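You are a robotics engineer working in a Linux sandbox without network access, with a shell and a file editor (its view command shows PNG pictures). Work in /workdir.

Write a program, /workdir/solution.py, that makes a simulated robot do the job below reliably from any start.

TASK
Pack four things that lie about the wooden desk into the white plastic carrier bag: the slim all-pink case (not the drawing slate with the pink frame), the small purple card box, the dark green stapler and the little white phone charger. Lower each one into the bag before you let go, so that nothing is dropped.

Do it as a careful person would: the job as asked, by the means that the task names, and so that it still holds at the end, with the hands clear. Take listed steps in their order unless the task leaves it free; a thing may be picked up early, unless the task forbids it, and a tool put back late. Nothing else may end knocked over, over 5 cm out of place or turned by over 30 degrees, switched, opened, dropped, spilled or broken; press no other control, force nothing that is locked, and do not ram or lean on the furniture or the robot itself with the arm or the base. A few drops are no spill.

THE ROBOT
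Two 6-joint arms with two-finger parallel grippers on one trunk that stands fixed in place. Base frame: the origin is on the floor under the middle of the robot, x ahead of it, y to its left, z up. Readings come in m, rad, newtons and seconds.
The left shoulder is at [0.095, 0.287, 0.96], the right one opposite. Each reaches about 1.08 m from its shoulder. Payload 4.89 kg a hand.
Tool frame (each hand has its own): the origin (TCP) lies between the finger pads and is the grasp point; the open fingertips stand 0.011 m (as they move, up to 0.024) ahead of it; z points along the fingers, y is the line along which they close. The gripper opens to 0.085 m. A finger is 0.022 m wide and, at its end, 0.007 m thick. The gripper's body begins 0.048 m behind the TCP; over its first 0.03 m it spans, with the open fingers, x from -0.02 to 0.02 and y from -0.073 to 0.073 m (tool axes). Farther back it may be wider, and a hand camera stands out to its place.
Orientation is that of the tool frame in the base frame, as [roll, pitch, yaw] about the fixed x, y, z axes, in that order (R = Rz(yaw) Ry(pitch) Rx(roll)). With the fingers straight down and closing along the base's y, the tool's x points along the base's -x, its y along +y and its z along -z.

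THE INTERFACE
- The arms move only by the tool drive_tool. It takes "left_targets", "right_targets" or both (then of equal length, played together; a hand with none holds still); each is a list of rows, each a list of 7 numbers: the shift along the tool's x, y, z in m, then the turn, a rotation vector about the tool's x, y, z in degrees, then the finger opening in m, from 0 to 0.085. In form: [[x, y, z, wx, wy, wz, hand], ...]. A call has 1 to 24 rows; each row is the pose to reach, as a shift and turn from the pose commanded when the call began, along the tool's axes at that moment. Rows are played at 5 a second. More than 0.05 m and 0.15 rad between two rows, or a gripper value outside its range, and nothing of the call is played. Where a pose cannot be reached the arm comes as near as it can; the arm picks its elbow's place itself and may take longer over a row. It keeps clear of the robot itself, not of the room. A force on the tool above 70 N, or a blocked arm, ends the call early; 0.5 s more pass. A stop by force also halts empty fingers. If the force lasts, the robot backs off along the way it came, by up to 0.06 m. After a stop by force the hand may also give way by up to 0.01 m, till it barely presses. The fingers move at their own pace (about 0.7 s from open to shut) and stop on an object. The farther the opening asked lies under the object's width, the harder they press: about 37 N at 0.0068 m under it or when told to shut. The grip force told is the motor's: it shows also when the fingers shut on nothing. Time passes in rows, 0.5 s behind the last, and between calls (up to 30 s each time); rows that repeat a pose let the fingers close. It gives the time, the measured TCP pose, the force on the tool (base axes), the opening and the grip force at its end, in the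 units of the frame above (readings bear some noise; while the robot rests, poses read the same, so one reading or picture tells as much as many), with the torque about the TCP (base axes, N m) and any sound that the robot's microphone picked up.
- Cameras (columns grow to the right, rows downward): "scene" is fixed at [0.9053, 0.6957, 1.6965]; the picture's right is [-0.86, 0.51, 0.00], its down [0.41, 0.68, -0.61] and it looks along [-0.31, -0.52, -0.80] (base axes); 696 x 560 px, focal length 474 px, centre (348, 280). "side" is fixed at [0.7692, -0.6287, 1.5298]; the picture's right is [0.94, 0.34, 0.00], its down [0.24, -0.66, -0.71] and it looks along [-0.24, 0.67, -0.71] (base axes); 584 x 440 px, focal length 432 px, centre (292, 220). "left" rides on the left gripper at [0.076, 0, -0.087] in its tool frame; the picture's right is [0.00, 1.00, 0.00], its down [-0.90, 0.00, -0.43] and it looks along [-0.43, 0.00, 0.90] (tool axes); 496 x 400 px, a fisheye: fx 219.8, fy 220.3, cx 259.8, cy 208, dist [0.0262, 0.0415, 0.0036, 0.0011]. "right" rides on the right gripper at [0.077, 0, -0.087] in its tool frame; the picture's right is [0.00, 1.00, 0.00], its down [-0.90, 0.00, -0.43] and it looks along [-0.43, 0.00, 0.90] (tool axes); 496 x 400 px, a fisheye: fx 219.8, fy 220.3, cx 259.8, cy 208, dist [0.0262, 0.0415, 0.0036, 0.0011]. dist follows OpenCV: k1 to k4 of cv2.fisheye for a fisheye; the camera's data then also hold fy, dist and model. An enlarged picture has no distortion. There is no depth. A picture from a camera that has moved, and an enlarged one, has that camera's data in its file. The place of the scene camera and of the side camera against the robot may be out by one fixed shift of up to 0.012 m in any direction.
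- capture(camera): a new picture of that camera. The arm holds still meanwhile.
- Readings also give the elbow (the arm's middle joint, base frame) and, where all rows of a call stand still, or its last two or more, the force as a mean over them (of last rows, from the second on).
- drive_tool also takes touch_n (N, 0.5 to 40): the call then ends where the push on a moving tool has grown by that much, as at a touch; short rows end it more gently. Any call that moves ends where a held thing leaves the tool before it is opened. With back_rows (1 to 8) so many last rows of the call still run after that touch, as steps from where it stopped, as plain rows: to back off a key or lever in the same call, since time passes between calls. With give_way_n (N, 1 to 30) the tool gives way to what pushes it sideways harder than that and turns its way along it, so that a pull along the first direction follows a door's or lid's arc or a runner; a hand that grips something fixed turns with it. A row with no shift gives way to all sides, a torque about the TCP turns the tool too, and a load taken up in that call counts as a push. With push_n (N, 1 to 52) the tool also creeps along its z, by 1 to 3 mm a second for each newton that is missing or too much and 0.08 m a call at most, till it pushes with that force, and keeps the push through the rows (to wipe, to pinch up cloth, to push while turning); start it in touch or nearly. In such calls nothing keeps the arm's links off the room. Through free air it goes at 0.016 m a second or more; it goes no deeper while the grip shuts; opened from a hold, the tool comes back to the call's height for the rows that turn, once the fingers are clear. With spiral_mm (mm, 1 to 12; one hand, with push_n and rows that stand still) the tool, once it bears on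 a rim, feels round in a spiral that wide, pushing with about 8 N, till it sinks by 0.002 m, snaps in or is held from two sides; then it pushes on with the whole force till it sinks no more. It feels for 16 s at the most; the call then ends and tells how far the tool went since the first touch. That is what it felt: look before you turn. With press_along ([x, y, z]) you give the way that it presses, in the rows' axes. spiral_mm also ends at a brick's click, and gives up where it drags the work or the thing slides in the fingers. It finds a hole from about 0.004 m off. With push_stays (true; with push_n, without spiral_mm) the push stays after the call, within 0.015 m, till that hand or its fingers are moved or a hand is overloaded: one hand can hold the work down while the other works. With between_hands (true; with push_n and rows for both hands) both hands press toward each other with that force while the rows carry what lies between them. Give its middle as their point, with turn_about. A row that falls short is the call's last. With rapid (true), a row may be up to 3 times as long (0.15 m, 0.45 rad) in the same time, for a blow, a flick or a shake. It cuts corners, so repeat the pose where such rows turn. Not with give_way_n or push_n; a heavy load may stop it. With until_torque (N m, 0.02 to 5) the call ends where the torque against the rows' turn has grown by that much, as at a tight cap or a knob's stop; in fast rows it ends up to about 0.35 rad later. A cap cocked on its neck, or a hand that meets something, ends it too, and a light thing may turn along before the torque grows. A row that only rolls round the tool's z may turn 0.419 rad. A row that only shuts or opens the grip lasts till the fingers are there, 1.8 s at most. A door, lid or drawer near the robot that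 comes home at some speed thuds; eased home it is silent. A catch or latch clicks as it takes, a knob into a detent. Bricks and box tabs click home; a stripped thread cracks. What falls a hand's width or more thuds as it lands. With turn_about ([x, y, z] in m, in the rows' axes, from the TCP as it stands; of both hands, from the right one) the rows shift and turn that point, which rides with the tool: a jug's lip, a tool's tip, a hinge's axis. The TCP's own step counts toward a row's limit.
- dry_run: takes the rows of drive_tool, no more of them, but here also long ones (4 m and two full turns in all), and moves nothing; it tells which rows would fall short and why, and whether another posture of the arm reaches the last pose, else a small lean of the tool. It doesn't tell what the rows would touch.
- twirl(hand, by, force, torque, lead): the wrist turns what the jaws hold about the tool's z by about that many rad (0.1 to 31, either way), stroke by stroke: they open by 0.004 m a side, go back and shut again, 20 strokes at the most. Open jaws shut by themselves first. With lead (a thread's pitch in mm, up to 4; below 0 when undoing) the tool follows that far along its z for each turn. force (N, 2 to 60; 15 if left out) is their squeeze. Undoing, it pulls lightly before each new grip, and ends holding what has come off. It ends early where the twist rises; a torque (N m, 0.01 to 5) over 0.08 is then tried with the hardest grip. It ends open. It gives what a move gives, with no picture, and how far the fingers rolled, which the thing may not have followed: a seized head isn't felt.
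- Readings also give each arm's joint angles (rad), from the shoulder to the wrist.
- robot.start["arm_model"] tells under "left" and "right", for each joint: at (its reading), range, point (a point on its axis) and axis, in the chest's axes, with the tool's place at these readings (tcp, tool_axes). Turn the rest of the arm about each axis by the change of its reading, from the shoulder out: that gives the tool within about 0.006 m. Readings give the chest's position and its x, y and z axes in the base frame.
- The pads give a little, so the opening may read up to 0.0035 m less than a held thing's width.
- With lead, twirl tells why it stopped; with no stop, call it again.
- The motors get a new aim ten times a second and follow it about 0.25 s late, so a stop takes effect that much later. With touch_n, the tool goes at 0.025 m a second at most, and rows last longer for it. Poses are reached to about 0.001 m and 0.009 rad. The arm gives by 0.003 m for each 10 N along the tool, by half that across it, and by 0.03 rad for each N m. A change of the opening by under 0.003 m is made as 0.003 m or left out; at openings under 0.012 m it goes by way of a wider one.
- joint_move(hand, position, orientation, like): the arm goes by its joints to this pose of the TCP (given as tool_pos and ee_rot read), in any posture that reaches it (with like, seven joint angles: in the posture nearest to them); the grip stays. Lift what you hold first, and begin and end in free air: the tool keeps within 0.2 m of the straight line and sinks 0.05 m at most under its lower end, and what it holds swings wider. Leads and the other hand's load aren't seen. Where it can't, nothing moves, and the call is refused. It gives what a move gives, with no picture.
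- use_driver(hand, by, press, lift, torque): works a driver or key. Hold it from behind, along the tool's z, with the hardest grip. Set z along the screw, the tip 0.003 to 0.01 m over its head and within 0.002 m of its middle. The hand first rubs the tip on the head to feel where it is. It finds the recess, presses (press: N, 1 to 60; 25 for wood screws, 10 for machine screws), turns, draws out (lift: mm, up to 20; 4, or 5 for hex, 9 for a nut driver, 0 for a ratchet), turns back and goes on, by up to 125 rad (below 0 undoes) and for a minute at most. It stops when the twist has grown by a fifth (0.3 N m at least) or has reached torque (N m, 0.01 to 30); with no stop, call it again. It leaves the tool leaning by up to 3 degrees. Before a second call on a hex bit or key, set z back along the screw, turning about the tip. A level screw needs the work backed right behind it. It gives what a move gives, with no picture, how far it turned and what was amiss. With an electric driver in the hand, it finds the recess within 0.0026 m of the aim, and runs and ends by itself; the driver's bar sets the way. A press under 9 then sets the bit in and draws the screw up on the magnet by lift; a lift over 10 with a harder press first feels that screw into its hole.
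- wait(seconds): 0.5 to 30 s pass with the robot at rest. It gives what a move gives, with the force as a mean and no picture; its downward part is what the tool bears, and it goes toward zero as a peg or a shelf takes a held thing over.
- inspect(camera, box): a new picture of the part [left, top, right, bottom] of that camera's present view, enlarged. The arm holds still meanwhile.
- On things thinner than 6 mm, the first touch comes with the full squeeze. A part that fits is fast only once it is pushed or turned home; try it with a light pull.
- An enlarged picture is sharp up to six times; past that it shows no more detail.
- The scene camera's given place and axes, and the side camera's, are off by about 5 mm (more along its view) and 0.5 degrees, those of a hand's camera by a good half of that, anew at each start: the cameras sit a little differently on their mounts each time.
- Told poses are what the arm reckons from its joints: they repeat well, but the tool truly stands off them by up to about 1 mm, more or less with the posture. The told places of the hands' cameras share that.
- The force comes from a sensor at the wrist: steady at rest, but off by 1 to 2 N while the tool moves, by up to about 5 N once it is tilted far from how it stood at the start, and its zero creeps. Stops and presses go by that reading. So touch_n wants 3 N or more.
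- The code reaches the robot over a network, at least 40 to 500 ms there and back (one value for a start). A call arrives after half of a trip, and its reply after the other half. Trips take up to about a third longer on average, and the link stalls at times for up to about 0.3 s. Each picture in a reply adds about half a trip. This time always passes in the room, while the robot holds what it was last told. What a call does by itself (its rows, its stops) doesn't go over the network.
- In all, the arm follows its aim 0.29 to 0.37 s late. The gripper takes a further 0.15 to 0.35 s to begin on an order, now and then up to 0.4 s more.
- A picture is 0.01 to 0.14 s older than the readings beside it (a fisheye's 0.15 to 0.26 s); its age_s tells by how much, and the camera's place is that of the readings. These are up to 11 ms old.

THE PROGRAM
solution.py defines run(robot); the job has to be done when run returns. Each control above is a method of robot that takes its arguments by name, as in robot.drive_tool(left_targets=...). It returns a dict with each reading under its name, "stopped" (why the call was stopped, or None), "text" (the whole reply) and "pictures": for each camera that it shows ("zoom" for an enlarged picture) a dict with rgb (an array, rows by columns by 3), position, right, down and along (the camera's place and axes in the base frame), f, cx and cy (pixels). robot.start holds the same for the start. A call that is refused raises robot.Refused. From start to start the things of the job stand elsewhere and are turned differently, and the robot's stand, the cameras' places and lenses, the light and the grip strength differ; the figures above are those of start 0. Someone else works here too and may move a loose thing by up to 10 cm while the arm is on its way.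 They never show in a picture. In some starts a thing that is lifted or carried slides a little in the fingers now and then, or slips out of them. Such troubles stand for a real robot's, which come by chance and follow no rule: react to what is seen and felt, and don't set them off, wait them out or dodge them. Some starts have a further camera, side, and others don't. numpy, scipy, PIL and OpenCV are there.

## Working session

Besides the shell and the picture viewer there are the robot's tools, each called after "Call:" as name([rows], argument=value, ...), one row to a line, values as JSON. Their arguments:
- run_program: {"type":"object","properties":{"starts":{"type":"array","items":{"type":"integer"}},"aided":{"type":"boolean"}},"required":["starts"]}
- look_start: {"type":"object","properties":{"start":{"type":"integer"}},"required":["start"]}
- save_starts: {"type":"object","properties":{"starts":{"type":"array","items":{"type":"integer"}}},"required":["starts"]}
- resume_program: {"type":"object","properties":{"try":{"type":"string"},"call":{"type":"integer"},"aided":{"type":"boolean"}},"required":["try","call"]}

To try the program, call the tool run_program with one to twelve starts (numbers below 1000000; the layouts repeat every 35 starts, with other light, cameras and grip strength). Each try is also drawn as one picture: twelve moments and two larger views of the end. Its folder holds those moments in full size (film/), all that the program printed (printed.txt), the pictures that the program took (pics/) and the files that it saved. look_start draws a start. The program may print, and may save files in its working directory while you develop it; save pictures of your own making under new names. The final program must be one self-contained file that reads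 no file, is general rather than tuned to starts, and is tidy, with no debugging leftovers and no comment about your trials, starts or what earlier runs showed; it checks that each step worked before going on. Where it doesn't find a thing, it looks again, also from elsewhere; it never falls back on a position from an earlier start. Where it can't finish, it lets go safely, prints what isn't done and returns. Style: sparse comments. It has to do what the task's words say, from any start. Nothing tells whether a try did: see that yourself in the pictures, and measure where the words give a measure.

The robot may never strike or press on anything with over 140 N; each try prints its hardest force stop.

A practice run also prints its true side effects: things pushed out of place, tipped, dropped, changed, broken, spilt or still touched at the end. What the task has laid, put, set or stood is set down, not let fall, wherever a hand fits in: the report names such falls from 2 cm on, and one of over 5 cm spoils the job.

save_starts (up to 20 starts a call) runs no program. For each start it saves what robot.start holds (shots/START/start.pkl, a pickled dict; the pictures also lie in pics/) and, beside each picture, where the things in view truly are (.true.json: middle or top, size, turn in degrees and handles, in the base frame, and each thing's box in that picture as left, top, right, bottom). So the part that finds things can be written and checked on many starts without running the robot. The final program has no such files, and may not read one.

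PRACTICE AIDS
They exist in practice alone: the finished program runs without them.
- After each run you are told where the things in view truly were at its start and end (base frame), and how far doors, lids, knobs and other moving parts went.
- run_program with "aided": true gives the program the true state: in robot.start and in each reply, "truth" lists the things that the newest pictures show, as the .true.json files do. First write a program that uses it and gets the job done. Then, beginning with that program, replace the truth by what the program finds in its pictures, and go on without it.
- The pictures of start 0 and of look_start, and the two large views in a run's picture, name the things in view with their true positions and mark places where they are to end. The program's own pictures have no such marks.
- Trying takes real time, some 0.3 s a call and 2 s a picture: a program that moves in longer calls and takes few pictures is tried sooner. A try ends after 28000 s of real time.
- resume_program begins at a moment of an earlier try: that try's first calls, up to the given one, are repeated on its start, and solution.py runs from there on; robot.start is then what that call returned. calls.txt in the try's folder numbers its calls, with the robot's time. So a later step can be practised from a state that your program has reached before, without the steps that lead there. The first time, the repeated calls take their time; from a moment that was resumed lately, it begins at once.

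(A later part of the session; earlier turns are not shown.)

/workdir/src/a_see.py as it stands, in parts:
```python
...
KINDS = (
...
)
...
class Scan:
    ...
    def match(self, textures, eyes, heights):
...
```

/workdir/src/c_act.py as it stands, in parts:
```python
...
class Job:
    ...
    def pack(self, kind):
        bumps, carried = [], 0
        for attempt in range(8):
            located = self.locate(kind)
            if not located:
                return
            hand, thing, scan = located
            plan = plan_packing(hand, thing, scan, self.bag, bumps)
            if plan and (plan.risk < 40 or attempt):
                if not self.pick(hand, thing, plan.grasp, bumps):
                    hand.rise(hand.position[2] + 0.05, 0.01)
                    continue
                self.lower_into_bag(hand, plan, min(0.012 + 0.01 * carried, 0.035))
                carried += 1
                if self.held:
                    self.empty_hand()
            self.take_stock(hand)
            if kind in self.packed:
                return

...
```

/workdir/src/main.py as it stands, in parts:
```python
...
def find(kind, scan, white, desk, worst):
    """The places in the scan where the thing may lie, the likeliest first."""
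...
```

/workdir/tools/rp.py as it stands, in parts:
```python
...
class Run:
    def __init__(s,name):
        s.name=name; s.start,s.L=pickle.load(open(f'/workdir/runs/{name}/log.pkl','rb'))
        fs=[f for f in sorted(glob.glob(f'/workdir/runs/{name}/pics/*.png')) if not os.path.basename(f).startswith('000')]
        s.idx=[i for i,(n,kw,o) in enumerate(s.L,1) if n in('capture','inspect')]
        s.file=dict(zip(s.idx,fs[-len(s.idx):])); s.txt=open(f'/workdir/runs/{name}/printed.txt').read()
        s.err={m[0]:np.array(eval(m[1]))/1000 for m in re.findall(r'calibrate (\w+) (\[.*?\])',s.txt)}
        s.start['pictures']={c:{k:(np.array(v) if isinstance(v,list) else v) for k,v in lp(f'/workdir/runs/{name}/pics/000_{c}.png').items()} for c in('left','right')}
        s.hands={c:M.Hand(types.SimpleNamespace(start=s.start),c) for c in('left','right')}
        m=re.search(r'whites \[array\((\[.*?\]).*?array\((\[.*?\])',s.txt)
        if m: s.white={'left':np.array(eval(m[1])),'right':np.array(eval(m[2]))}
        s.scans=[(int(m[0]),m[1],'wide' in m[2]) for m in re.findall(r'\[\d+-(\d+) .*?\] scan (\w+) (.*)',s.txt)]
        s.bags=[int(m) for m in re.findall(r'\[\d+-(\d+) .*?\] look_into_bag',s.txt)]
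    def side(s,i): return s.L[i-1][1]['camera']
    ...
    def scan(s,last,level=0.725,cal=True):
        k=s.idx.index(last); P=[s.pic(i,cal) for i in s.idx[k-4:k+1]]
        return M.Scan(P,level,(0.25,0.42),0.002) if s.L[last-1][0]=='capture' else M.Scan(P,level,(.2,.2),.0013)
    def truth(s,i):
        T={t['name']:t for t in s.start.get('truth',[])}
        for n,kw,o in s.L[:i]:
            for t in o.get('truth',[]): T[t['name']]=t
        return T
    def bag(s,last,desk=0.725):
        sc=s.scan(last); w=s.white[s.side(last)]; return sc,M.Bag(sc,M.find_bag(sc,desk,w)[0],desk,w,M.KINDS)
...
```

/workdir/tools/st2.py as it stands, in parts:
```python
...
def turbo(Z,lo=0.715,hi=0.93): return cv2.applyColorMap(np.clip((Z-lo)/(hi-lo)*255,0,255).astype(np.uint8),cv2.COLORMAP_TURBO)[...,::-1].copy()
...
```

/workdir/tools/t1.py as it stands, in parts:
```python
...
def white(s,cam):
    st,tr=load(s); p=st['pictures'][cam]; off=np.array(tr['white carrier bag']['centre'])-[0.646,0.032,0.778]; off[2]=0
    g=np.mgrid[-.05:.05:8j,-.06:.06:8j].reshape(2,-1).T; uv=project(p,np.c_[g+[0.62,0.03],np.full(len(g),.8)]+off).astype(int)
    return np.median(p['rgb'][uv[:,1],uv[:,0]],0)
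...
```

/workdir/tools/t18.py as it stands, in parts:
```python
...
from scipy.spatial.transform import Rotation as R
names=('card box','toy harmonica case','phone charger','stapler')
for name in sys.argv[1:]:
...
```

View /workdir/viz/a.png

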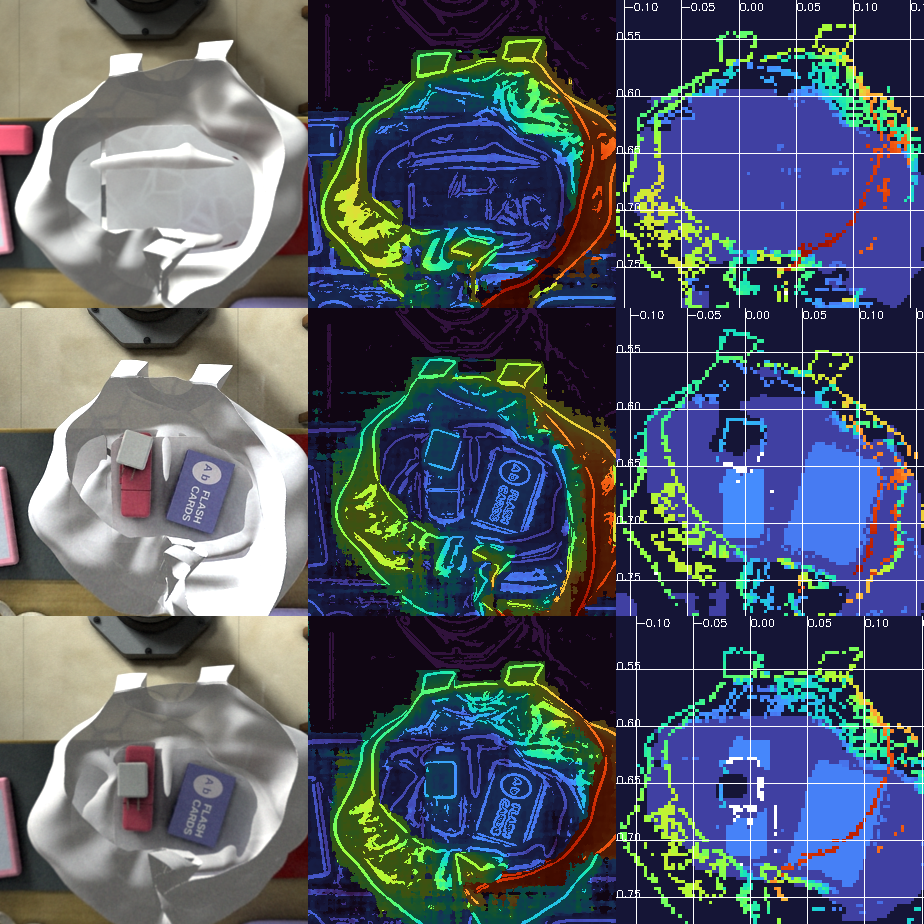

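```bash
cd /workdir/tools && cat > t20.py <<'E'
from rp import *
k=M.KINDS[1]; tiles=[]
for name in sys.argv[1:]:
    r=Run(name); L=r.txt.split('\n')
    last=[int(re.match(r'\[\d+-(\d+)',l)[1]) for i,l in enumerate(L[:-1]) if 'on_desk pink' in l and 'plan_packing' in L[i+1]][0]
    sc=r.scan(last); w=r.white[r.side(last)]; th=M.find(k,sc,w,.725,3)[0]; T=r.truth(last)['toy harmonica case']
    c=((th.foot[:2]+[.02,0]-sc.ground[0,0,:2])/sc.step); cut=lambda a:cv2.resize(cv2.getRectSubPix(a,(110,80),(float(c[1]),float(c[0]))),(297,216),interpolation=0)
    col=turbo(sc.z,lo=.72,hi=.75); col[~(sc.solid&(sc.trust>.65))]//=3
    p=sc.points[sc.solid&(sc.trust>.65)]; d=p-[*T['centre'][:2],0]; e=p[(d[:,0]>.026)&(d[:,0]<.05)&(np.abs(d[:,1]+.02)<.03)]
    print(name,th.foot.round(4),len(e),np.percentile(e[:,2],[10,50,90]).round(4))
    tiles.append(np.vstack([cut(np.clip((sc.rgb/w)**.6*200,0,255).astype(np.uint8)),cut(col)]))
cv2.imwrite('/workdir/viz/a.png',np.hstack(tiles[:4])[...,::-1])
r=Run('012_start25'); sc,b=r.bag(r.bags[0]); q=b.walls[np.linalg.norm(b.walls[:,:2]-[.675,.06],axis=1)<.045]; print(np.sort(q[:,2]).round(3))
E
python t20.py 012_start17 012_start21 011_start15 012_start18 012_start{16,19,22,23}; grep -h "STOP\|plan_pack" ../runs/012_start17/printed.txt | sed -n 3,9p | cut -c1-200
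```

```text
012_start17 [ 0.579  -0.1806  0.7285] 154 [0.7379 0.74   0.7436]
012_start21 [ 0.6284 -0.1798  0.7262] 218 [0.7377 0.7393 0.741 ]
011_start15 [ 0.6286 -0.1314  0.7274] 117 [0.7362 0.7404 0.7431]
012_start18 [ 0.6798 -0.1803  0.7258] 170 [0.7351 0.7382 0.7406]
012_start16 [ 0.6296 -0.1799  0.7248] 192 [0.7325 0.7365 0.739 ]
012_start19 [ 0.578  -0.18    0.7249] 202 [0.7347 0.7376 0.7407]
012_start22 [ 0.5785 -0.1802  0.7263] 208 [0.7362 0.7403 0.7425]
012_start23 [ 0.6281 -0.1809  0.7262] 201 [0.7338 0.7379 0.7407]
[0.743 0.743 0.743 0.743 0.743 0.743 0.743 0.743 0.743 0.743 0.744 0.744
 0.744 0.744 0.744 0.744 0.744 0.744 0.744 0.744 0.744]
[96-96 t=175 cpu=6.9] plan_packing grasp yaw 1.57 tilt 0.0 open 0.055 tips [0.0, 0.0, 0.003] cost 6.1 | spot [0.603, -0.002, 0.73] yaw 0.00 roll -0.14 cost 15.9 risk 8.4 clr {'wall': [17, 11, 42, 28, 
  [101] STOP stopped in row 6 (right hand): the force on the tool changed by as muc {'right_tool_pos': [0.5797, -0.1809, 0.7586], 'right_force': [0.1, 0.9, 1.8], 'right_grip_width': 0.055, 'right_grip
[113-113 t=214 cpu=8.7] plan_packing grasp yaw 1.57 tilt 0.0 open 0.055 tips [-0.0075, 0.0, 0.003] cost 15.0 | spot [0.606, -0.002, 0.73] yaw 0.00 roll -0.14 cost 24.0 risk 7.6 clr {'wall': [19, 11, 4
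  [118] STOP stopped in row 4 (right hand): the force on the tool changed by as muc {'right_tool_pos': [0.5792, -0.1876, 0.759], 'right_force': [0.9, 0.1, 0.6], 'right_grip_width': 0.055, 'right_gripp
[130-130 t=254 cpu=12.1] plan_packing grasp yaw 1.57 tilt 0.1 open 0.055 tips [-0.03, 0.0, 0.0038] cost 15.1 | spot [0.612, -0.002, 0.731] yaw 0.00 roll -0.21 cost 25.8 risk 9.0 clr {'wall': [11, 10, 
  [135] STOP stopped in row 5 (right hand): the force on the tool changed by as muc {'right_tool_pos': [0.579, -0.2084, 0.7594], 'right_force': [0.2, 0.0, 1.2], 'right_grip_width': 0.055, 'right_gripp
[147-147 t=297 cpu=11.0] plan_packing grasp yaw -1.57 tilt 0.1 open 0.055 tips [-0.03, 0.0, 0.0045] cost 12.9 | spot [0.609, 0.001, 0.73] yaw 0.00 roll -0.14 cost 23.6 risk 7.0 clr {'wall': [17, 9, 39
```

View /workdir/viz/a.png

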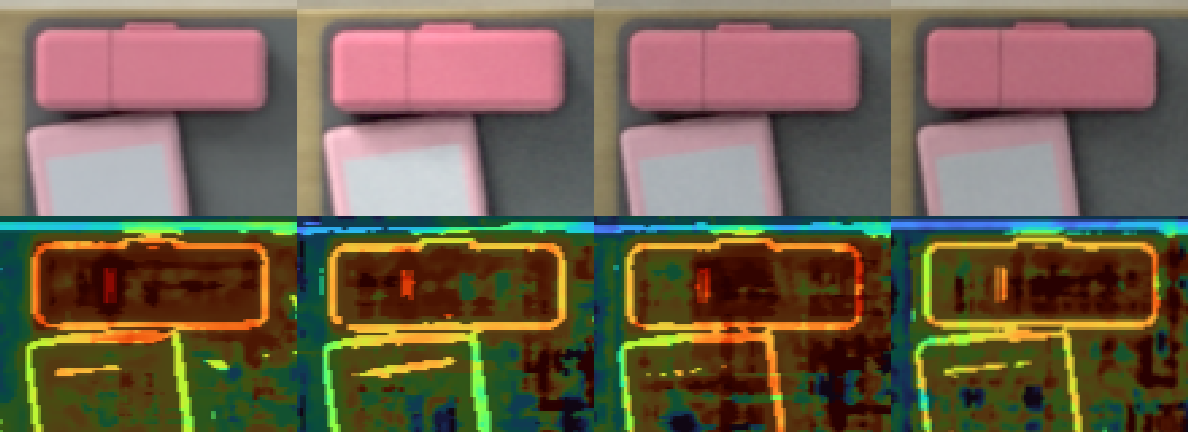

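```bash
cd /workdir && wc -l src/*.py && cat src/a_see.py
```

```text
  194 src/a_see.py
  370 src/b_find.py
  320 src/c_act.py
   67 src/dev.py
  884 src/main.py
 1835 total
"""Packs the card box, the pink case, the stapler and the charger into the carrier bag.

Heights come from stereo between shifted pictures of a hand camera. The bag is limp,
so each thing goes in along a straight line on which nothing touches its walls.
"""
import itertools
from dataclasses import dataclass, replace

import cv2
import numpy as np
from scipy import ndimage
from scipy.spatial import ConvexHull, cKDTree
from scipy.spatial.transform import Rotation


@dataclass(frozen=True)
class Kind:
    name: str
    size: tuple
    tone: tuple  # log of red/green, blue/green and brightness, against the bag's white
    spread: tuple
    lane: float  # where it best lies in the bag, to the left of the opening's middle
    rounding: float  # how far under its top the outline is seen
    prongs: float = 0.0
    bears: bool = True  # whether another thing may be laid on it
    pale: bool = False  # whether it looks like the bag


# In the order of packing: two side by side on the bag's floor, then one on each of them.
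KINDS = (
    Kind("card box", (0.090, 0.060, 0.020), (-0.01, 0.30, -0.25), (0.09, 0.14, 0.65), 0.046, 0.0),
    Kind("pink case", (0.105, 0.039, 0.020), (0.87, 0.21, -0.45), (0.22, 0.14, 0.75), -0.027, 0.0065),
    Kind("charger", (0.040, 0.034, 0.022), (-0.01, -0.03, 0.10), (0.07, 0.09, 0.55), -0.027, 0.007, prongs=0.016, pale=True),
    Kind("stapler", (0.114, 0.030, 0.040), (-0.22, -0.06, -0.65), (0.08, 0.08, 0.55), 0.033, 0.0055, bears=False),
)

FLIP = np.diag([-1.0, 1.0, -1.0])
NOMINAL_DESK = 0.75
BASELINE = 0.035
TRUSTED = 0.45
SURE = 2.3
EYE_HEIGHT = 0.39
OPEN = 0.085
RELEASE = 0.007
FILM = 0.004
UP = np.array([0.0, 0.0, 1.0])
STATIONS = (("right", 0.68, -0.12), ("left", 0.75, 0.42), ("left", 0.66, 0.20),
            ("right", 0.74, -0.30), ("left", 0.70, 0.62))


class Trouble(Exception):
    pass


# ---------------------------------------------------------------- pictures

def blur(image, sigma):
    return cv2.GaussianBlur(image, (0, 0), sigma)


def disc(radius):
    size = 2 * max(1, round(radius)) + 1
    return cv2.getStructuringElement(cv2.MORPH_ELLIPSE, (size, size))


def morph(mask, operation, radius):
    return cv2.morphologyEx(mask.astype(np.uint8), operation, disc(radius)) > 0


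def project(picture, points):
    offset = np.asarray(points, float) - picture["position"]
    x, y, z = (offset @ np.asarray(picture[axis]) for axis in ("right", "down", "along"))
    if picture.get("model") == "fisheye":
        radius = np.hypot(x, y) + 1e-12
        angle = np.arctan2(radius, z)
        scale = angle * np.polyval([*picture["dist"][::-1], 1], angle ** 2) / radius
    else:
        scale = 1 / np.maximum(z, 1e-6)
    return np.stack([picture["f"] * x * scale + picture["cx"],
                     picture.get("fy", picture["f"]) * y * scale + picture["cy"]], -1)


def sample(picture, points):
    """The colours that the picture shows at a grid of points, and which of them it shows."""
    pixels = (project(picture, points) - 0.5).astype(np.float32)
    rgb = np.asarray(picture["rgb"], np.float32)
    shown = ((pixels >= 0) & (pixels <= np.array(rgb.shape[1::-1]) - 1)).all(-1)
    return cv2.remap(rgb, pixels, None, cv2.INTER_LINEAR, borderMode=cv2.BORDER_REPLICATE), shown


def plane(centre, shape, step, level):
    x, y = ((np.arange(n) - (n - 1) / 2) * step + c for n, c in zip(shape, centre))
    return np.stack(np.broadcast_arrays(x[:, None], y[None, :], level), -1)


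def lay_flat(picture, centre, shape, step, level):
    rgb, shown = sample(picture, plane(centre, 2 * np.array(shape), step / 2, level))
    rays = plane(centre, shape, step, level) - picture["position"]
    above_fingers = rays @ picture["down"] < 0.06 * (rays @ picture["along"])
    return cv2.resize(rgb, shape[::-1], interpolation=cv2.INTER_AREA), shown[::2, ::2] & above_fingers


def tones(rgb, white):
    logs = np.log((blur(rgb, 0.8) + 1) / white)
    return np.dstack([logs[..., 0] - logs[..., 1], logs[..., 2] - logs[..., 1], logs.mean(-1)])


def unlikeness(kind, tone):
    return np.linalg.norm((tone - kind.tone) / kind.spread, axis=-1)


# ---------------------------------------------------------------- stereo

def texture(rgb, shown):
    grey = np.sqrt(rgb.mean(2) + 4)
    detail = blur(grey, 0.6) - blur(grey, 2.5)
    noise = 3 * np.percentile(np.abs(detail[shown]), 40) + 1e-4
    return (shown * detail / np.sqrt(blur(detail ** 2, 1.5) + noise ** 2)).astype(np.float32)


def smooth_costs(costs, grey, slope=0.25, jump=6.0):
    """Semi-global matching along rows and columns."""
    total = np.zeros_like(costs)
    for axis, way in itertools.product((0, 1), (1, -1)):
        cost, out, shade = (np.swapaxes(a, 0, axis)[::way] for a in (costs, total, grey))
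        path = np.zeros_like(cost[0])
        for i in range(len(cost)):
            path -= path.min(1, keepdims=True)
            edge = np.abs(shade[i] - shade[max(i - 1, 0)])
            best = np.minimum(path, np.maximum(jump / (1 + 6 * edge), 2 * slope)[:, None])
            best[:, 1:] = np.minimum(best[:, 1:], path[:, :-1] + slope)
            best[:, :-1] = np.minimum(best[:, :-1], path[:, 1:] + slope)
            path = cost[i] + best
            out[i] += path
    return total


class Scan:
    """Colour and height of everything below the last of several shifted pictures."""

    def __init__(self, pictures, level, half, step):
        self.eye, self.axes = pictures[-1]["position"], pictures[-1]["axes"]
        self.level, self.step = level, step
        shape = tuple(round(2 * h / step) for h in half)
        sheets = [lay_flat(p, self.eye, shape, step, level) for p in pictures]
        self.rgb, self.shown = sheets[-1]
        self.ground = plane(self.eye, shape, step, level)
        heights = self.trial_heights()
        costs = self.match([texture(*s) for s in sheets], [p["position"] for p in pictures], heights)
        grey = blur(np.sqrt(self.rgb.mean(2) + 4), 0.7)
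        best = smooth_costs(costs, grey).argmin(2).clip(1, len(heights) - 2)
        below, at, above = np.moveaxis(np.take_along_axis(costs, best[..., None] + (-1, 0, 1), 2), 2, 0)
        patches = cv2.filterSpeckles(best.astype(np.int16), -1, 60, 2)[0]
        self.trust = np.where((patches >= 0) & self.shown, 1 - at, -1)
        between = np.clip((below - above) / np.maximum(2 * (below + above - 2 * at), 0.05), -0.5, 0.5)
        self.z = np.interp(best + between, np.arange(len(heights)), heights)
        self.points = self.raised(self.ground, self.z)
        # An edge lends its height to the plain surface beside it; such pixels are not solid.
        slope = np.hypot(*np.gradient(grey))
        on_edge = slope > 0.4 * cv2.dilate(slope, disc(7))
        self.solid = (self.trust > TRUSTED) & on_edge

    def trial_heights(self):
        top = self.eye[2]
        pixel = self.step / (BASELINE * (top - self.level))
        floor, low, high = 1 / top, 1 / (top - self.level + 0.05), 1 / (top - self.level - 0.21)
        return top - 1 / np.r_[np.arange(floor, low, pixel), np.arange(low, high, pixel / 3)]

    def match(self, textures, eyes, heights):
        own = textures[-1]
        energy = blur(own * own, 1.5) + 0.12
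        costs = np.empty((len(heights), *own.shape), np.float32)
        corner = self.ground[0, 0]
        for cost, z in zip(costs, heights):
            scores = []
            for other, eye in zip(textures[:-1], np.array(eyes[:-1])):
                stretch = (eye[2] - self.level) / (eye[2] - z)
                scale = stretch * (self.eye[2] - z) / (self.eye[2] - self.level)
                shift = (eye + (self.raised(corner, z) - eye) * stretch - corner) / self.step
                moved = cv2.warpAffine(other, np.array([[scale, 0, shift[1]], [0, scale, shift[0]]]),
                                       own.shape[::-1], flags=cv2.INTER_LINEAR | cv2.WARP_INVERSE_MAP)
                scores.append(2 * blur(own * moved, 1.5) / (energy + blur(moved * moved, 1.5)))
            cost[:] = 1 - (np.sum(scores, 0) - 0.75 * np.min(scores, 0)) / (len(scores) - 0.75)
        return np.ascontiguousarray(costs.transpose(1, 2, 0))

    def outline_height(self, blob):
        heights = self.z[blob & self.solid]
        return np.mean(np.percentile(heights, [20, 30, 40, 50])) if len(heights) > 15 else None

    def raised(self, ground, z):
        part = (self.eye[2] - np.asarray(z)) / (self.eye[2] - self.level)
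        return self.eye + (ground - self.eye) * part[..., None]
```

```bash
cd /workdir && cat src/b_find.py
```

```text
def sheet_shift(reference, other, reach=12):
    """By how many pixels the second texture is shifted against the first, or None."""
    scores = cv2.matchTemplate(other, reference[reach:-reach, reach:-reach], cv2.TM_CCORR)
    i, j = np.unravel_index(scores.argmax(), scores.shape)
    if min(i, j) == 0 or max(i, j) == 2 * reach or scores[i, j] < 0.2 * np.sum(reference ** 2):
        return None
    parts = [(a - c) / (2 * (a - 2 * b + c)) for a, b, c in (scores[i - 1:i + 2, j], scores[i, j - 1:j + 2])]
    return np.array([i, j]) - reach + parts


# ---------------------------------------------------------------- finding things

def rotation(yaw, roll=0.0, tilt=0.0):
    return Rotation.from_euler("ZXY", [yaw, roll, tilt]).as_matrix()


def thinned(points, cell=0.004):
    return points[np.unique(np.floor(points / cell), axis=0, return_index=True)[1]]


@dataclass
class Thing:
    kind: Kind
    foot: np.ndarray  # middle of its underside
    yaw: float
    size: np.ndarray  # as it lies: length, width, height
    misfit: float = 0.0
    roll: float = 0.0

    @property
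    def axes(self):
        return rotation(self.yaw, self.roll)

    def local(self, points):
        return (points - self.foot) @ self.axes


def blobs(mask, least):
    count, labels, stats, _ = cv2.connectedComponentsWithStats(mask.astype(np.uint8), connectivity=4)
    return [labels == i for i in range(1, count) if stats[i, cv2.CC_STAT_AREA] >= least]


def is_pale(tone, tolerance=0.1):
    return np.hypot(tone[..., 0], tone[..., 1]) < tolerance


def find_desk(scan):
    """The height of the wooden top and its brightness, or None."""
    tone = tones(scan.rgb, 1.0)
    wood = (tone[..., 1] < -0.25) & (scan.trust > TRUSTED) & (np.abs(scan.z - NOMINAL_DESK) < 0.1)
    if (wood & scan.solid).sum() < 100:
        return None
    return np.percentile(scan.z[wood & scan.solid], 25), np.median(tone[wood, 2])


def find_bag(scan, desk, white=None):
    """The pixels and the colour of a large pale shape that rises from the desk, or None."""
    usable = scan.shown & (scan.z > desk - 0.02)
    if white is None:
        wood, tone = find_desk(scan), tones(scan.rgb, np.array([0.97, 1.0, 1.1]))
        usable &= is_pale(tone, 0.2) & (tone[..., 2] > (wood[1] - 0.3 if wood else np.inf))
    else:
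        tone = tones(scan.rgb, white)
        usable &= is_pale(tone, 0.12) & (tone[..., 2] > -1.3)
    best, least = None, 0.6
    for blob in blobs(morph(usable, cv2.MORPH_OPEN, 0.004 / scan.step), 0.015 / scan.step ** 2):
        points = scan.points[blob & (scan.trust > TRUSTED)]
        if len(points) > 300:
            low, high = np.percentile(points, [2, 98], axis=0)
            misfit = np.abs(np.log((high - low)[:2] / 0.25)).max() + 5 * abs(low[2] - desk)
            if misfit < least and high[2] > desk + 0.04:
                best, least = blob, misfit
    if best is None:
        return None
    colours = scan.rgb[best]
    return best, np.median(colours[colours.max(1) <= max(245, np.percentile(colours.max(1), 20))], 0)


def measure(kind, scan, blob, desk):
    """The thing that the blob would be, with how badly its size fits."""
    edge = scan.outline_height(blob)
    away = cv2.distanceTransform((~blob).astype(np.uint8), cv2.DIST_L2, 3) * scan.step
    around = (away > 0.008) & (away < 0.025) & scan.shown
    cut_off = (blob & ~ndimage.binary_erosion(scan.shown, iterations=2)).any()
    if cut_off or edge is None or not around.any():
        return None
    pixel = scan.step * (scan.eye[2] - edge) / (scan.eye[2] - scan.level)
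    outline = scan.raised(scan.ground[blob], edge)[:, :2]
    centre, (length, width), degrees = cv2.minAreaRect(outline.astype(np.float32))
    if length < width:
        length, width, degrees = width, length, degrees + 90
    fill = blob.sum() * pixel ** 2 / ((length + pixel) * (width + pixel))
    top = edge + kind.rounding
    stands_out = top - np.percentile(scan.z[around], 35)
    a, b, c = kind.size
    options = []
    for size, odds in (((a, b, c), 0), ((a, c, b), 1.0), ((b, c, a), 1.5)):
        size = np.array([max(size[:2]), min(size[:2]), size[2]])
        errors = [*((length, width) - size[:2]) / (2 * scan.step + 0.05 * size[:2]), odds,
                  max(0.9 - fill, 0) / 0.08,
                  max(0.8 * size[2] - stands_out, 0) / 0.005,
                  max(desk - (top - size[2]), 0) / 0.008,
                  max(top - size[2] - desk - 0.05, 0) / 0.015]
        foot = np.array([*centre, max(top - size[2], desk - 0.002)])
        options.append(Thing(kind, foot, np.radians(degrees), size, np.linalg.norm(errors)))
    return min(options, key=lambda thing: thing.misfit)


def filled(mask):
    return ndimage.binary_fill_holes(morph(mask, cv2.MORPH_CLOSE, 1))


def find(kind, scan, white, desk, worst):
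    """The places in the scan where the thing may lie, the likeliest first."""
    tone = tones(scan.rgb, white)
    unlike, whitish = unlikeness(kind, tone), is_pale(tone, 0.12) & (tone[..., 2] > -1.3)
    smallest = np.prod(sorted(kind.size)[:2]) / scan.step ** 2
    found, distinct = [], []
    for limit, ceiling in itertools.product((1.0, 1.4, 1.9), (np.inf, desk + kind.size[2] + 0.025)):
        mask = filled((unlike < limit) & scan.shown & (scan.z < ceiling))
        for blob in blobs(morph(mask, cv2.MORPH_OPEN, 0.006 / scan.step), 0.6 * smallest):
            thing = measure(kind, scan, blob, desk)
            if not thing:
                continue
            doubts = [thing.misfit, np.percentile(unlike[blob], 35), np.isfinite(ceiling)]
            if kind.pale:  # handles and folds of film hang in the air or lie amid more white
                beside = morph(blob, cv2.MORPH_DILATE, 0.01 / scan.step) & ~morph(blob, cv2.MORPH_DILATE, 2)
                doubts += [max(thing.foot[2] - desk - 0.006, 0) / 0.012, max(whitish[beside].mean() - 0.3, 0) / 0.2]
            found.append(replace(thing, misfit=np.linalg.norm(doubts)))
    for thing in sorted(found, key=lambda thing: thing.misfit):
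        if thing.misfit < worst and all(np.linalg.norm(thing.foot - t.foot) > 0.03 for t in distinct):
            distinct.append(thing)
    return distinct


def shift_seen(thing, picture, white):
    """How far the thing's top is seen from where it was found, in m."""
    step, (length, width, height) = 0.001, thing.size
    grid = plane((0, 0), (round(length / step) + 60, round(width / step) + 60), step, height - thing.kind.rounding)
    rgb, _ = sample(picture, thing.foot + grid @ thing.axes.T)
    mask = ndimage.binary_fill_holes(unlikeness(thing.kind, tones(rgb, white)) < 1.7)
    top = np.ones((round(length / step) - 4, round(width / step) - 4), np.float32)
    cover = cv2.matchTemplate(mask.astype(np.float32), top, cv2.TM_CCORR) / top.size
    if cover.max() < 0.8:
        return np.inf
    places = np.argwhere(cover > cover.max() - 0.02) - (np.array(cover.shape) - 1) / 2
    return step * np.linalg.norm(places, axis=1).min()


# ---------------------------------------------------------------- the bag

class Bag:
    """The bag's walls and contents as points, and a map of the heights to lay things on."""
    CELL, CELLS = 0.003, 130

    def __init__(self, scan, blob, desk, white, kinds=()):
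        whole = ndimage.binary_fill_holes(morph(blob, cv2.MORPH_CLOSE, 0.004 / scan.step)) & scan.shown
        covered = morph(whole & ~blob, cv2.MORPH_OPEN, 0.004 / scan.step)
        film = whole & ~morph(covered, cv2.MORPH_DILATE, 3)
        self.desk = desk
        self.walls = thinned(scan.points[film & scan.solid & (scan.z > desk + 0.018)])
        self.top = np.percentile(self.walls[:, 2], 99.5)
        self.rim = self.walls[self.walls[:, 2] > desk + 0.4 * (self.top - desk)]
        self.mouth = self.widest_gap(self.rim[:, :2])

        self.heights = np.full((self.CELLS, self.CELLS), desk + FILM)
        self.firm = np.zeros(self.heights.shape, bool)
        ground = whole & (morph(covered, cv2.MORPH_DILATE, 9) | (scan.z < desk + 0.018))
        self.firm[self.cells(scan.raised(scan.ground[ground], desk))] = True
        self.firm = ndimage.median_filter(self.firm, 3)

        self.contents, self.kinds = np.zeros((0, 3)), set()
        tone = tones(scan.rgb, white)
        for kind in (kind for kind in kinds if not kind.pale):
            mask = filled(unlikeness(kind, tone) < 1.4) & covered
            for part in blobs(morph(mask, cv2.MORPH_OPEN, 2), 0.0002 / scan.step ** 2):
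                edge = scan.outline_height(part)
                if edge:
                    self.add(kind, scan.raised(scan.ground[part], edge) + kind.rounding * UP)
        others = scan.points[whole & ~film & scan.solid]
        others = others[others[:, 2] > ndimage.maximum_filter(self.heights, 5)[self.cells(others)] + 0.008]
        self.contents = np.vstack([self.contents, thinned(others) + (0, 0, 0.004)])

    def add(self, kind, top):
        if np.linalg.norm(top[:, :2].mean(0) - self.mouth) < 0.1:
            self.kinds.add(kind)
        self.contents = np.vstack([self.contents, thinned(top), thinned(top) - (0, 0, 0.011)])
        top = top[top[:, 2] > self.heights[self.cells(top)]]
        self.heights[self.cells(top)], self.firm[self.cells(top)] = top[:, 2], kind.bears

    @staticmethod
    def widest_gap(rim):
        places = plane(rim.mean(0), (61, 61), 0.004, 0)[..., :2].reshape(-1, 2)
        sides = ConvexHull(rim).equations
        room = np.minimum(cKDTree(rim).query(places, 4)[0][:, -1], -(places @ sides[:, :2].T + sides[:, 2]).max(1))
        return np.average(places, axis=0, weights=np.maximum(room - room.max() + 0.015, 0))

    def cells(self, points):
        index = ((points[..., :2] - self.mouth) / self.CELL + self.CELLS / 2).astype(int)
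        return tuple(np.moveaxis(index.clip(0, self.CELLS - 1), -1, 0))

    def resting_places(self, thing, yaw):
        """Where the thing could lie, turned by yaw, and how poorly it would lie there."""
        length, width, height = thing.size
        under = plane((0, 0), (round(length / 0.004), round(width / 0.004)), 0.004, 0).reshape(-1, 3)
        places = plane(self.mouth, (33, 53), 0.003, 0).reshape(-1, 3)
        cells = self.cells(places[:, None] + under @ rotation(yaw).T)
        heights, firm = self.heights[cells], self.firm[cells]
        places[:, 2] = np.percentile(heights, 93, axis=1)
        borne = (heights > places[:, 2:] - 0.006) & firm
        tips = np.zeros(len(places))
        for axis, way in itertools.product((0, 1), (1, -1)):
            side = (way * under[:, axis] > 0.007) & (np.abs(under[:, 1 - axis]) < 0.014)
            if side.any():
                tips = np.maximum(tips, np.clip(1 - 1.5 * borne[:, side].mean(1), 0, 1))
        faults = 40 * tips + 25 * (1 - firm.mean(1)) + 15 * (1 - borne.mean(1))
        keep = faults < faults.min() + 15
        rise = places[:, 2] - self.desk
        faults += (200 * rise + 2000 * np.maximum(rise + height - 0.075, 0)
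                   + np.minimum(800 * np.abs(places[:, 1] - self.mouth[1] - thing.kind.lane), 20))
        return places[keep], faults[keep]

    def way_out(self, laid):
        """The straight way from a landing to well above the rim."""
        return laid.axes[:, 2] * (self.top + 0.06 - laid.foot[2]) / laid.axes[2, 2]

    def shift_seen(self, picture):
        """How far the walls or the contents are seen from where they were scanned, in m."""
        grey = blur(np.sqrt(picture["rgb"].mean(2, dtype=np.float32) + 4), 1.0)
        edges = {**picture, "rgb": np.sqrt(np.hypot(*np.gradient(grey)))}
        shifts = plane((0, 0), (31, 31), 0.002, 0).reshape(-1, 3)
        strength, _ = sample(edges, self.walls + shifts[:, None])
        return np.linalg.norm(shifts[strength.mean(1).argmax()])


# ---------------------------------------------------------------- planning

def tip_length(opening):
    return 0.011 + 0.94 * (np.sqrt(0.0571 ** 2 - (opening / 2 - 0.005) ** 2) - 0.043)


def hand_boxes(opening, tilt):
    """Boxes round the hand's parts: origin between the fingertips, x ahead, z up."""
    half = opening / 2
    finger = [(0.011, half, half + 0.007, 0, 0.006), (0.011, half, half + 0.014, 0.006, 0.016),
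              (0.011, half, half + 0.014, 0.016, 0.04), (0.019, 0, half + 0.032, 0.04, 0.06),
              (0.019, 0, half / 2 + 0.051, 0.06, 0.08), (0.019, 0, max(0.069, half + 0.031), 0.08, 0.115)]
    parts = [((-x, x), (way * y0, way * y1), (z0, z1)) for x, y0, y1, z0, z1 in finger for way in (1, -1)]
    parts += [((-0.038, 0.038), (-0.027, 0.027), (0.122, 0.2)), ((-0.027, 0.027), (-0.038, 0.038), (0.122, 0.2)),
              ((0.03, 0.055), (-0.015, 0.015), (0.105, 0.145)),
              ((-0.07, -0.038), (-0.013, 0.013), (0.105, 0.14)), ((-0.1, -0.07), (-0.013, 0.013), (0.105, 0.14))]
    corners = np.array([list(itertools.product(*part)) for part in parts]) @ rotation(0, 0, tilt).T
    return list(zip(corners.min(1), corners.max(1)))


class Sweep:
    """The room that some boxes take on their way down along z."""
    LOW, CELL, SHAPE = np.array([-0.16, -0.11, -0.07]), 0.0025, np.array([124, 88, 120])

    def __init__(self, boxes):
        x, y, z = ((low + (np.arange(n) + 0.5) * self.CELL).astype(np.float32) for low, n in zip(self.LOW, self.SHAPE))
        squares = np.ones(self.SHAPE, np.float32)
        for low, high in np.array(boxes, np.float32):
            dx, dy = (np.maximum(np.maximum(low[k] - v, v - high[k]), 0) ** 2 for k, v in enumerate((x, y)))
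            np.minimum(squares, (dx[:, None] + dy)[..., None] + np.maximum(low[2] - z, 0) ** 2, out=squares)
        self.gap = np.sqrt(squares).ravel()

    def risk(self, points, origins, axes, above, margin):
        """For each end point of the way, how closely it passes the points that lie higher than `above`."""
        index = 0
        for k in range(3):
            along = ((points @ axes[:, k] - self.LOW[k]) / self.CELL).astype(np.float32)
            along = along - (origins @ axes[:, k] / self.CELL).astype(np.float32)[:, None]
            index = index * int(self.SHAPE[k]) + along.astype(np.int32).clip(0, int(self.SHAPE[k]) - 1)
        near = np.exp(-self.gap[index] / np.float32(margin))
        return (near * (points[:, 2] > np.reshape(above, (-1, 1)))).sum(1)


@dataclass
class Grasp:
    yaw: float
    tilt: float
    opening: float
    tips: np.ndarray  # the fingertips from the thing's foot, x along the hand's yaw
    cost: float

    def pose(self, thing):
        """Where the hand is when it holds the thing so, and its attitude."""
        angles = np.array([thing.yaw, thing.roll, self.tilt])
        return thing.foot + thing.axes @ self.tips + tip_length(thing.size[1]) * rotation(*angles)[:, 2], angles


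@dataclass
class Plan:
    grasp: Grasp
    laid: Thing  # as it touches down in the bag
    stacked: bool
    cost: float
    risk: float


def plan_grasps(hand, thing, scan, bag, bumps):
    """Ways to take the thing that keep the hand clear of its neighbours and of the bag, the best first."""
    length, width, height = thing.size
    points = scan.points[scan.solid & (scan.trust > 0.65)]
    local = thing.local(points)
    own = (np.abs(local[:, :2]) < (length / 2 + 0.005, width / 2 + 0.005)).all(1) & (local[:, 2] < height + 0.02)
    near = ~own & (local[:, 2] > 0.005) & (np.hypot(*local[:, :2].T) < 0.17)
    points = np.vstack([thinned(points[near]), *bumps]) + 0.002 * UP
    offsets = [s for s in np.arange(-4, 5) * 0.0075 if abs(s) <= max(length / 2 - 0.021, 0)]
    grasps = []
    for tilt, (play, tight) in itertools.product(np.arange(-5, 6) * 0.07, ((0.016, 0), (0.010, 2))):
        opening = min(width + play, OPEN)
        sweep = Sweep(hand_boxes(opening, tilt))
        tips = np.array([(s, 0, max(0.003, height - 0.022) + 0.011 * abs(np.sin(tilt))) for s in offsets])
        for turn in (0, np.pi):
            turned = replace(thing, yaw=(thing.yaw + turn + np.pi) % (2 * np.pi) - np.pi)
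            way = thing.foot + tips @ turned.axes.T, turned.axes, 0
            costs = (0.7 * sweep.risk(points, *way, 0.002) + 8 * sweep.risk(bag.rim, *way, 0.0035)
                     + 80 * np.abs(tips[:, 0]) + 4 * abs(tilt) + tight + 0.2 * abs(turned.yaw))
            for tip, cost in zip(tips, costs):
                grasp = Grasp(turned.yaw, tilt, opening, tip, cost)
                position, angles = grasp.pose(turned)
                if hand.reaches(position + 0.1 * UP, angles):
                    grasps.append(grasp)
    return sorted(grasps, key=lambda grasp: grasp.cost)


def plan_landing(hand, thing, grasp, bag, choices, limit):
    """The best of the resting places and the slant of the way to it, if it costs less than the limit."""
    length, width, _ = thing.size
    ends = np.array([length / 2 + thing.kind.prongs, width / 2, 0])
    sweep = Sweep(hand_boxes(min(width + RELEASE, OPEN), grasp.tilt) + [(-ends - grasp.tips, ends - grasp.tips)])
    walls = np.vstack([bag.walls, bag.rim])  # the rim counts twice
    walls = walls[np.linalg.norm(walls[:, :2] - bag.mouth, axis=1) < 0.14]
    best = None
    for (yaw, places, faults), roll in itertools.product(choices, sorted(np.arange(-5, 6) * 0.07, key=abs)):
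        stacked = places[:, 2] > bag.desk + 0.012
        costs = grasp.cost + faults + 3 * abs(yaw) + (4 + 8 * stacked) * abs(roll)
        places, stacked, costs = (values[costs < limit] for values in (places, stacked, costs))
        axes = rotation(yaw, roll)
        # A slanted thing lands on one edge, and then rights itself under the fingertips.
        feet = places + abs(np.sin(roll)) * width / 2 * UP - grasp.tips[2] * axes[:, 2] * (1, 1, 0)
        way = feet + axes @ grasp.tips, axes, places[:, 2] + 0.007
        risks = 4 * sweep.risk(walls, *way, 0.0032) + sweep.risk(bag.contents, *way, 0.0015)
        for i in np.argsort(costs + risks)[:20]:
            if costs[i] + risks[i] >= limit:
                break
            laid = replace(thing, foot=feet[i], yaw=yaw, roll=roll)
            position, angles = grasp.pose(laid)
            if hand.reaches(position + bag.way_out(laid), angles):
                limit = costs[i] + risks[i]
                best = Plan(grasp, laid, stacked[i], limit, risks[i])
    return best


def plan_packing(hand, thing, scan, bag, bumps):
    """The best grasp together with the landing in the bag that it allows, or None."""
    choices = [(yaw, *bag.resting_places(thing, yaw)) for yaw in sorted(np.arange(-4, 5) * 0.15, key=abs)]
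    least = min(faults.min() for _, _, faults in choices)
    best, tried = None, set()
    for grasp in plan_grasps(hand, thing, scan, bag, bumps):
        if len(tried) == 24 or (best and grasp.cost + least + 4 > best.cost):
            break
        if (grasp.tips[0], grasp.tilt) not in tried:
            tried.add((grasp.tips[0], grasp.tilt))
            best = plan_landing(hand, thing, grasp, bag, choices, best.cost if best else np.inf) or best
    return best
```

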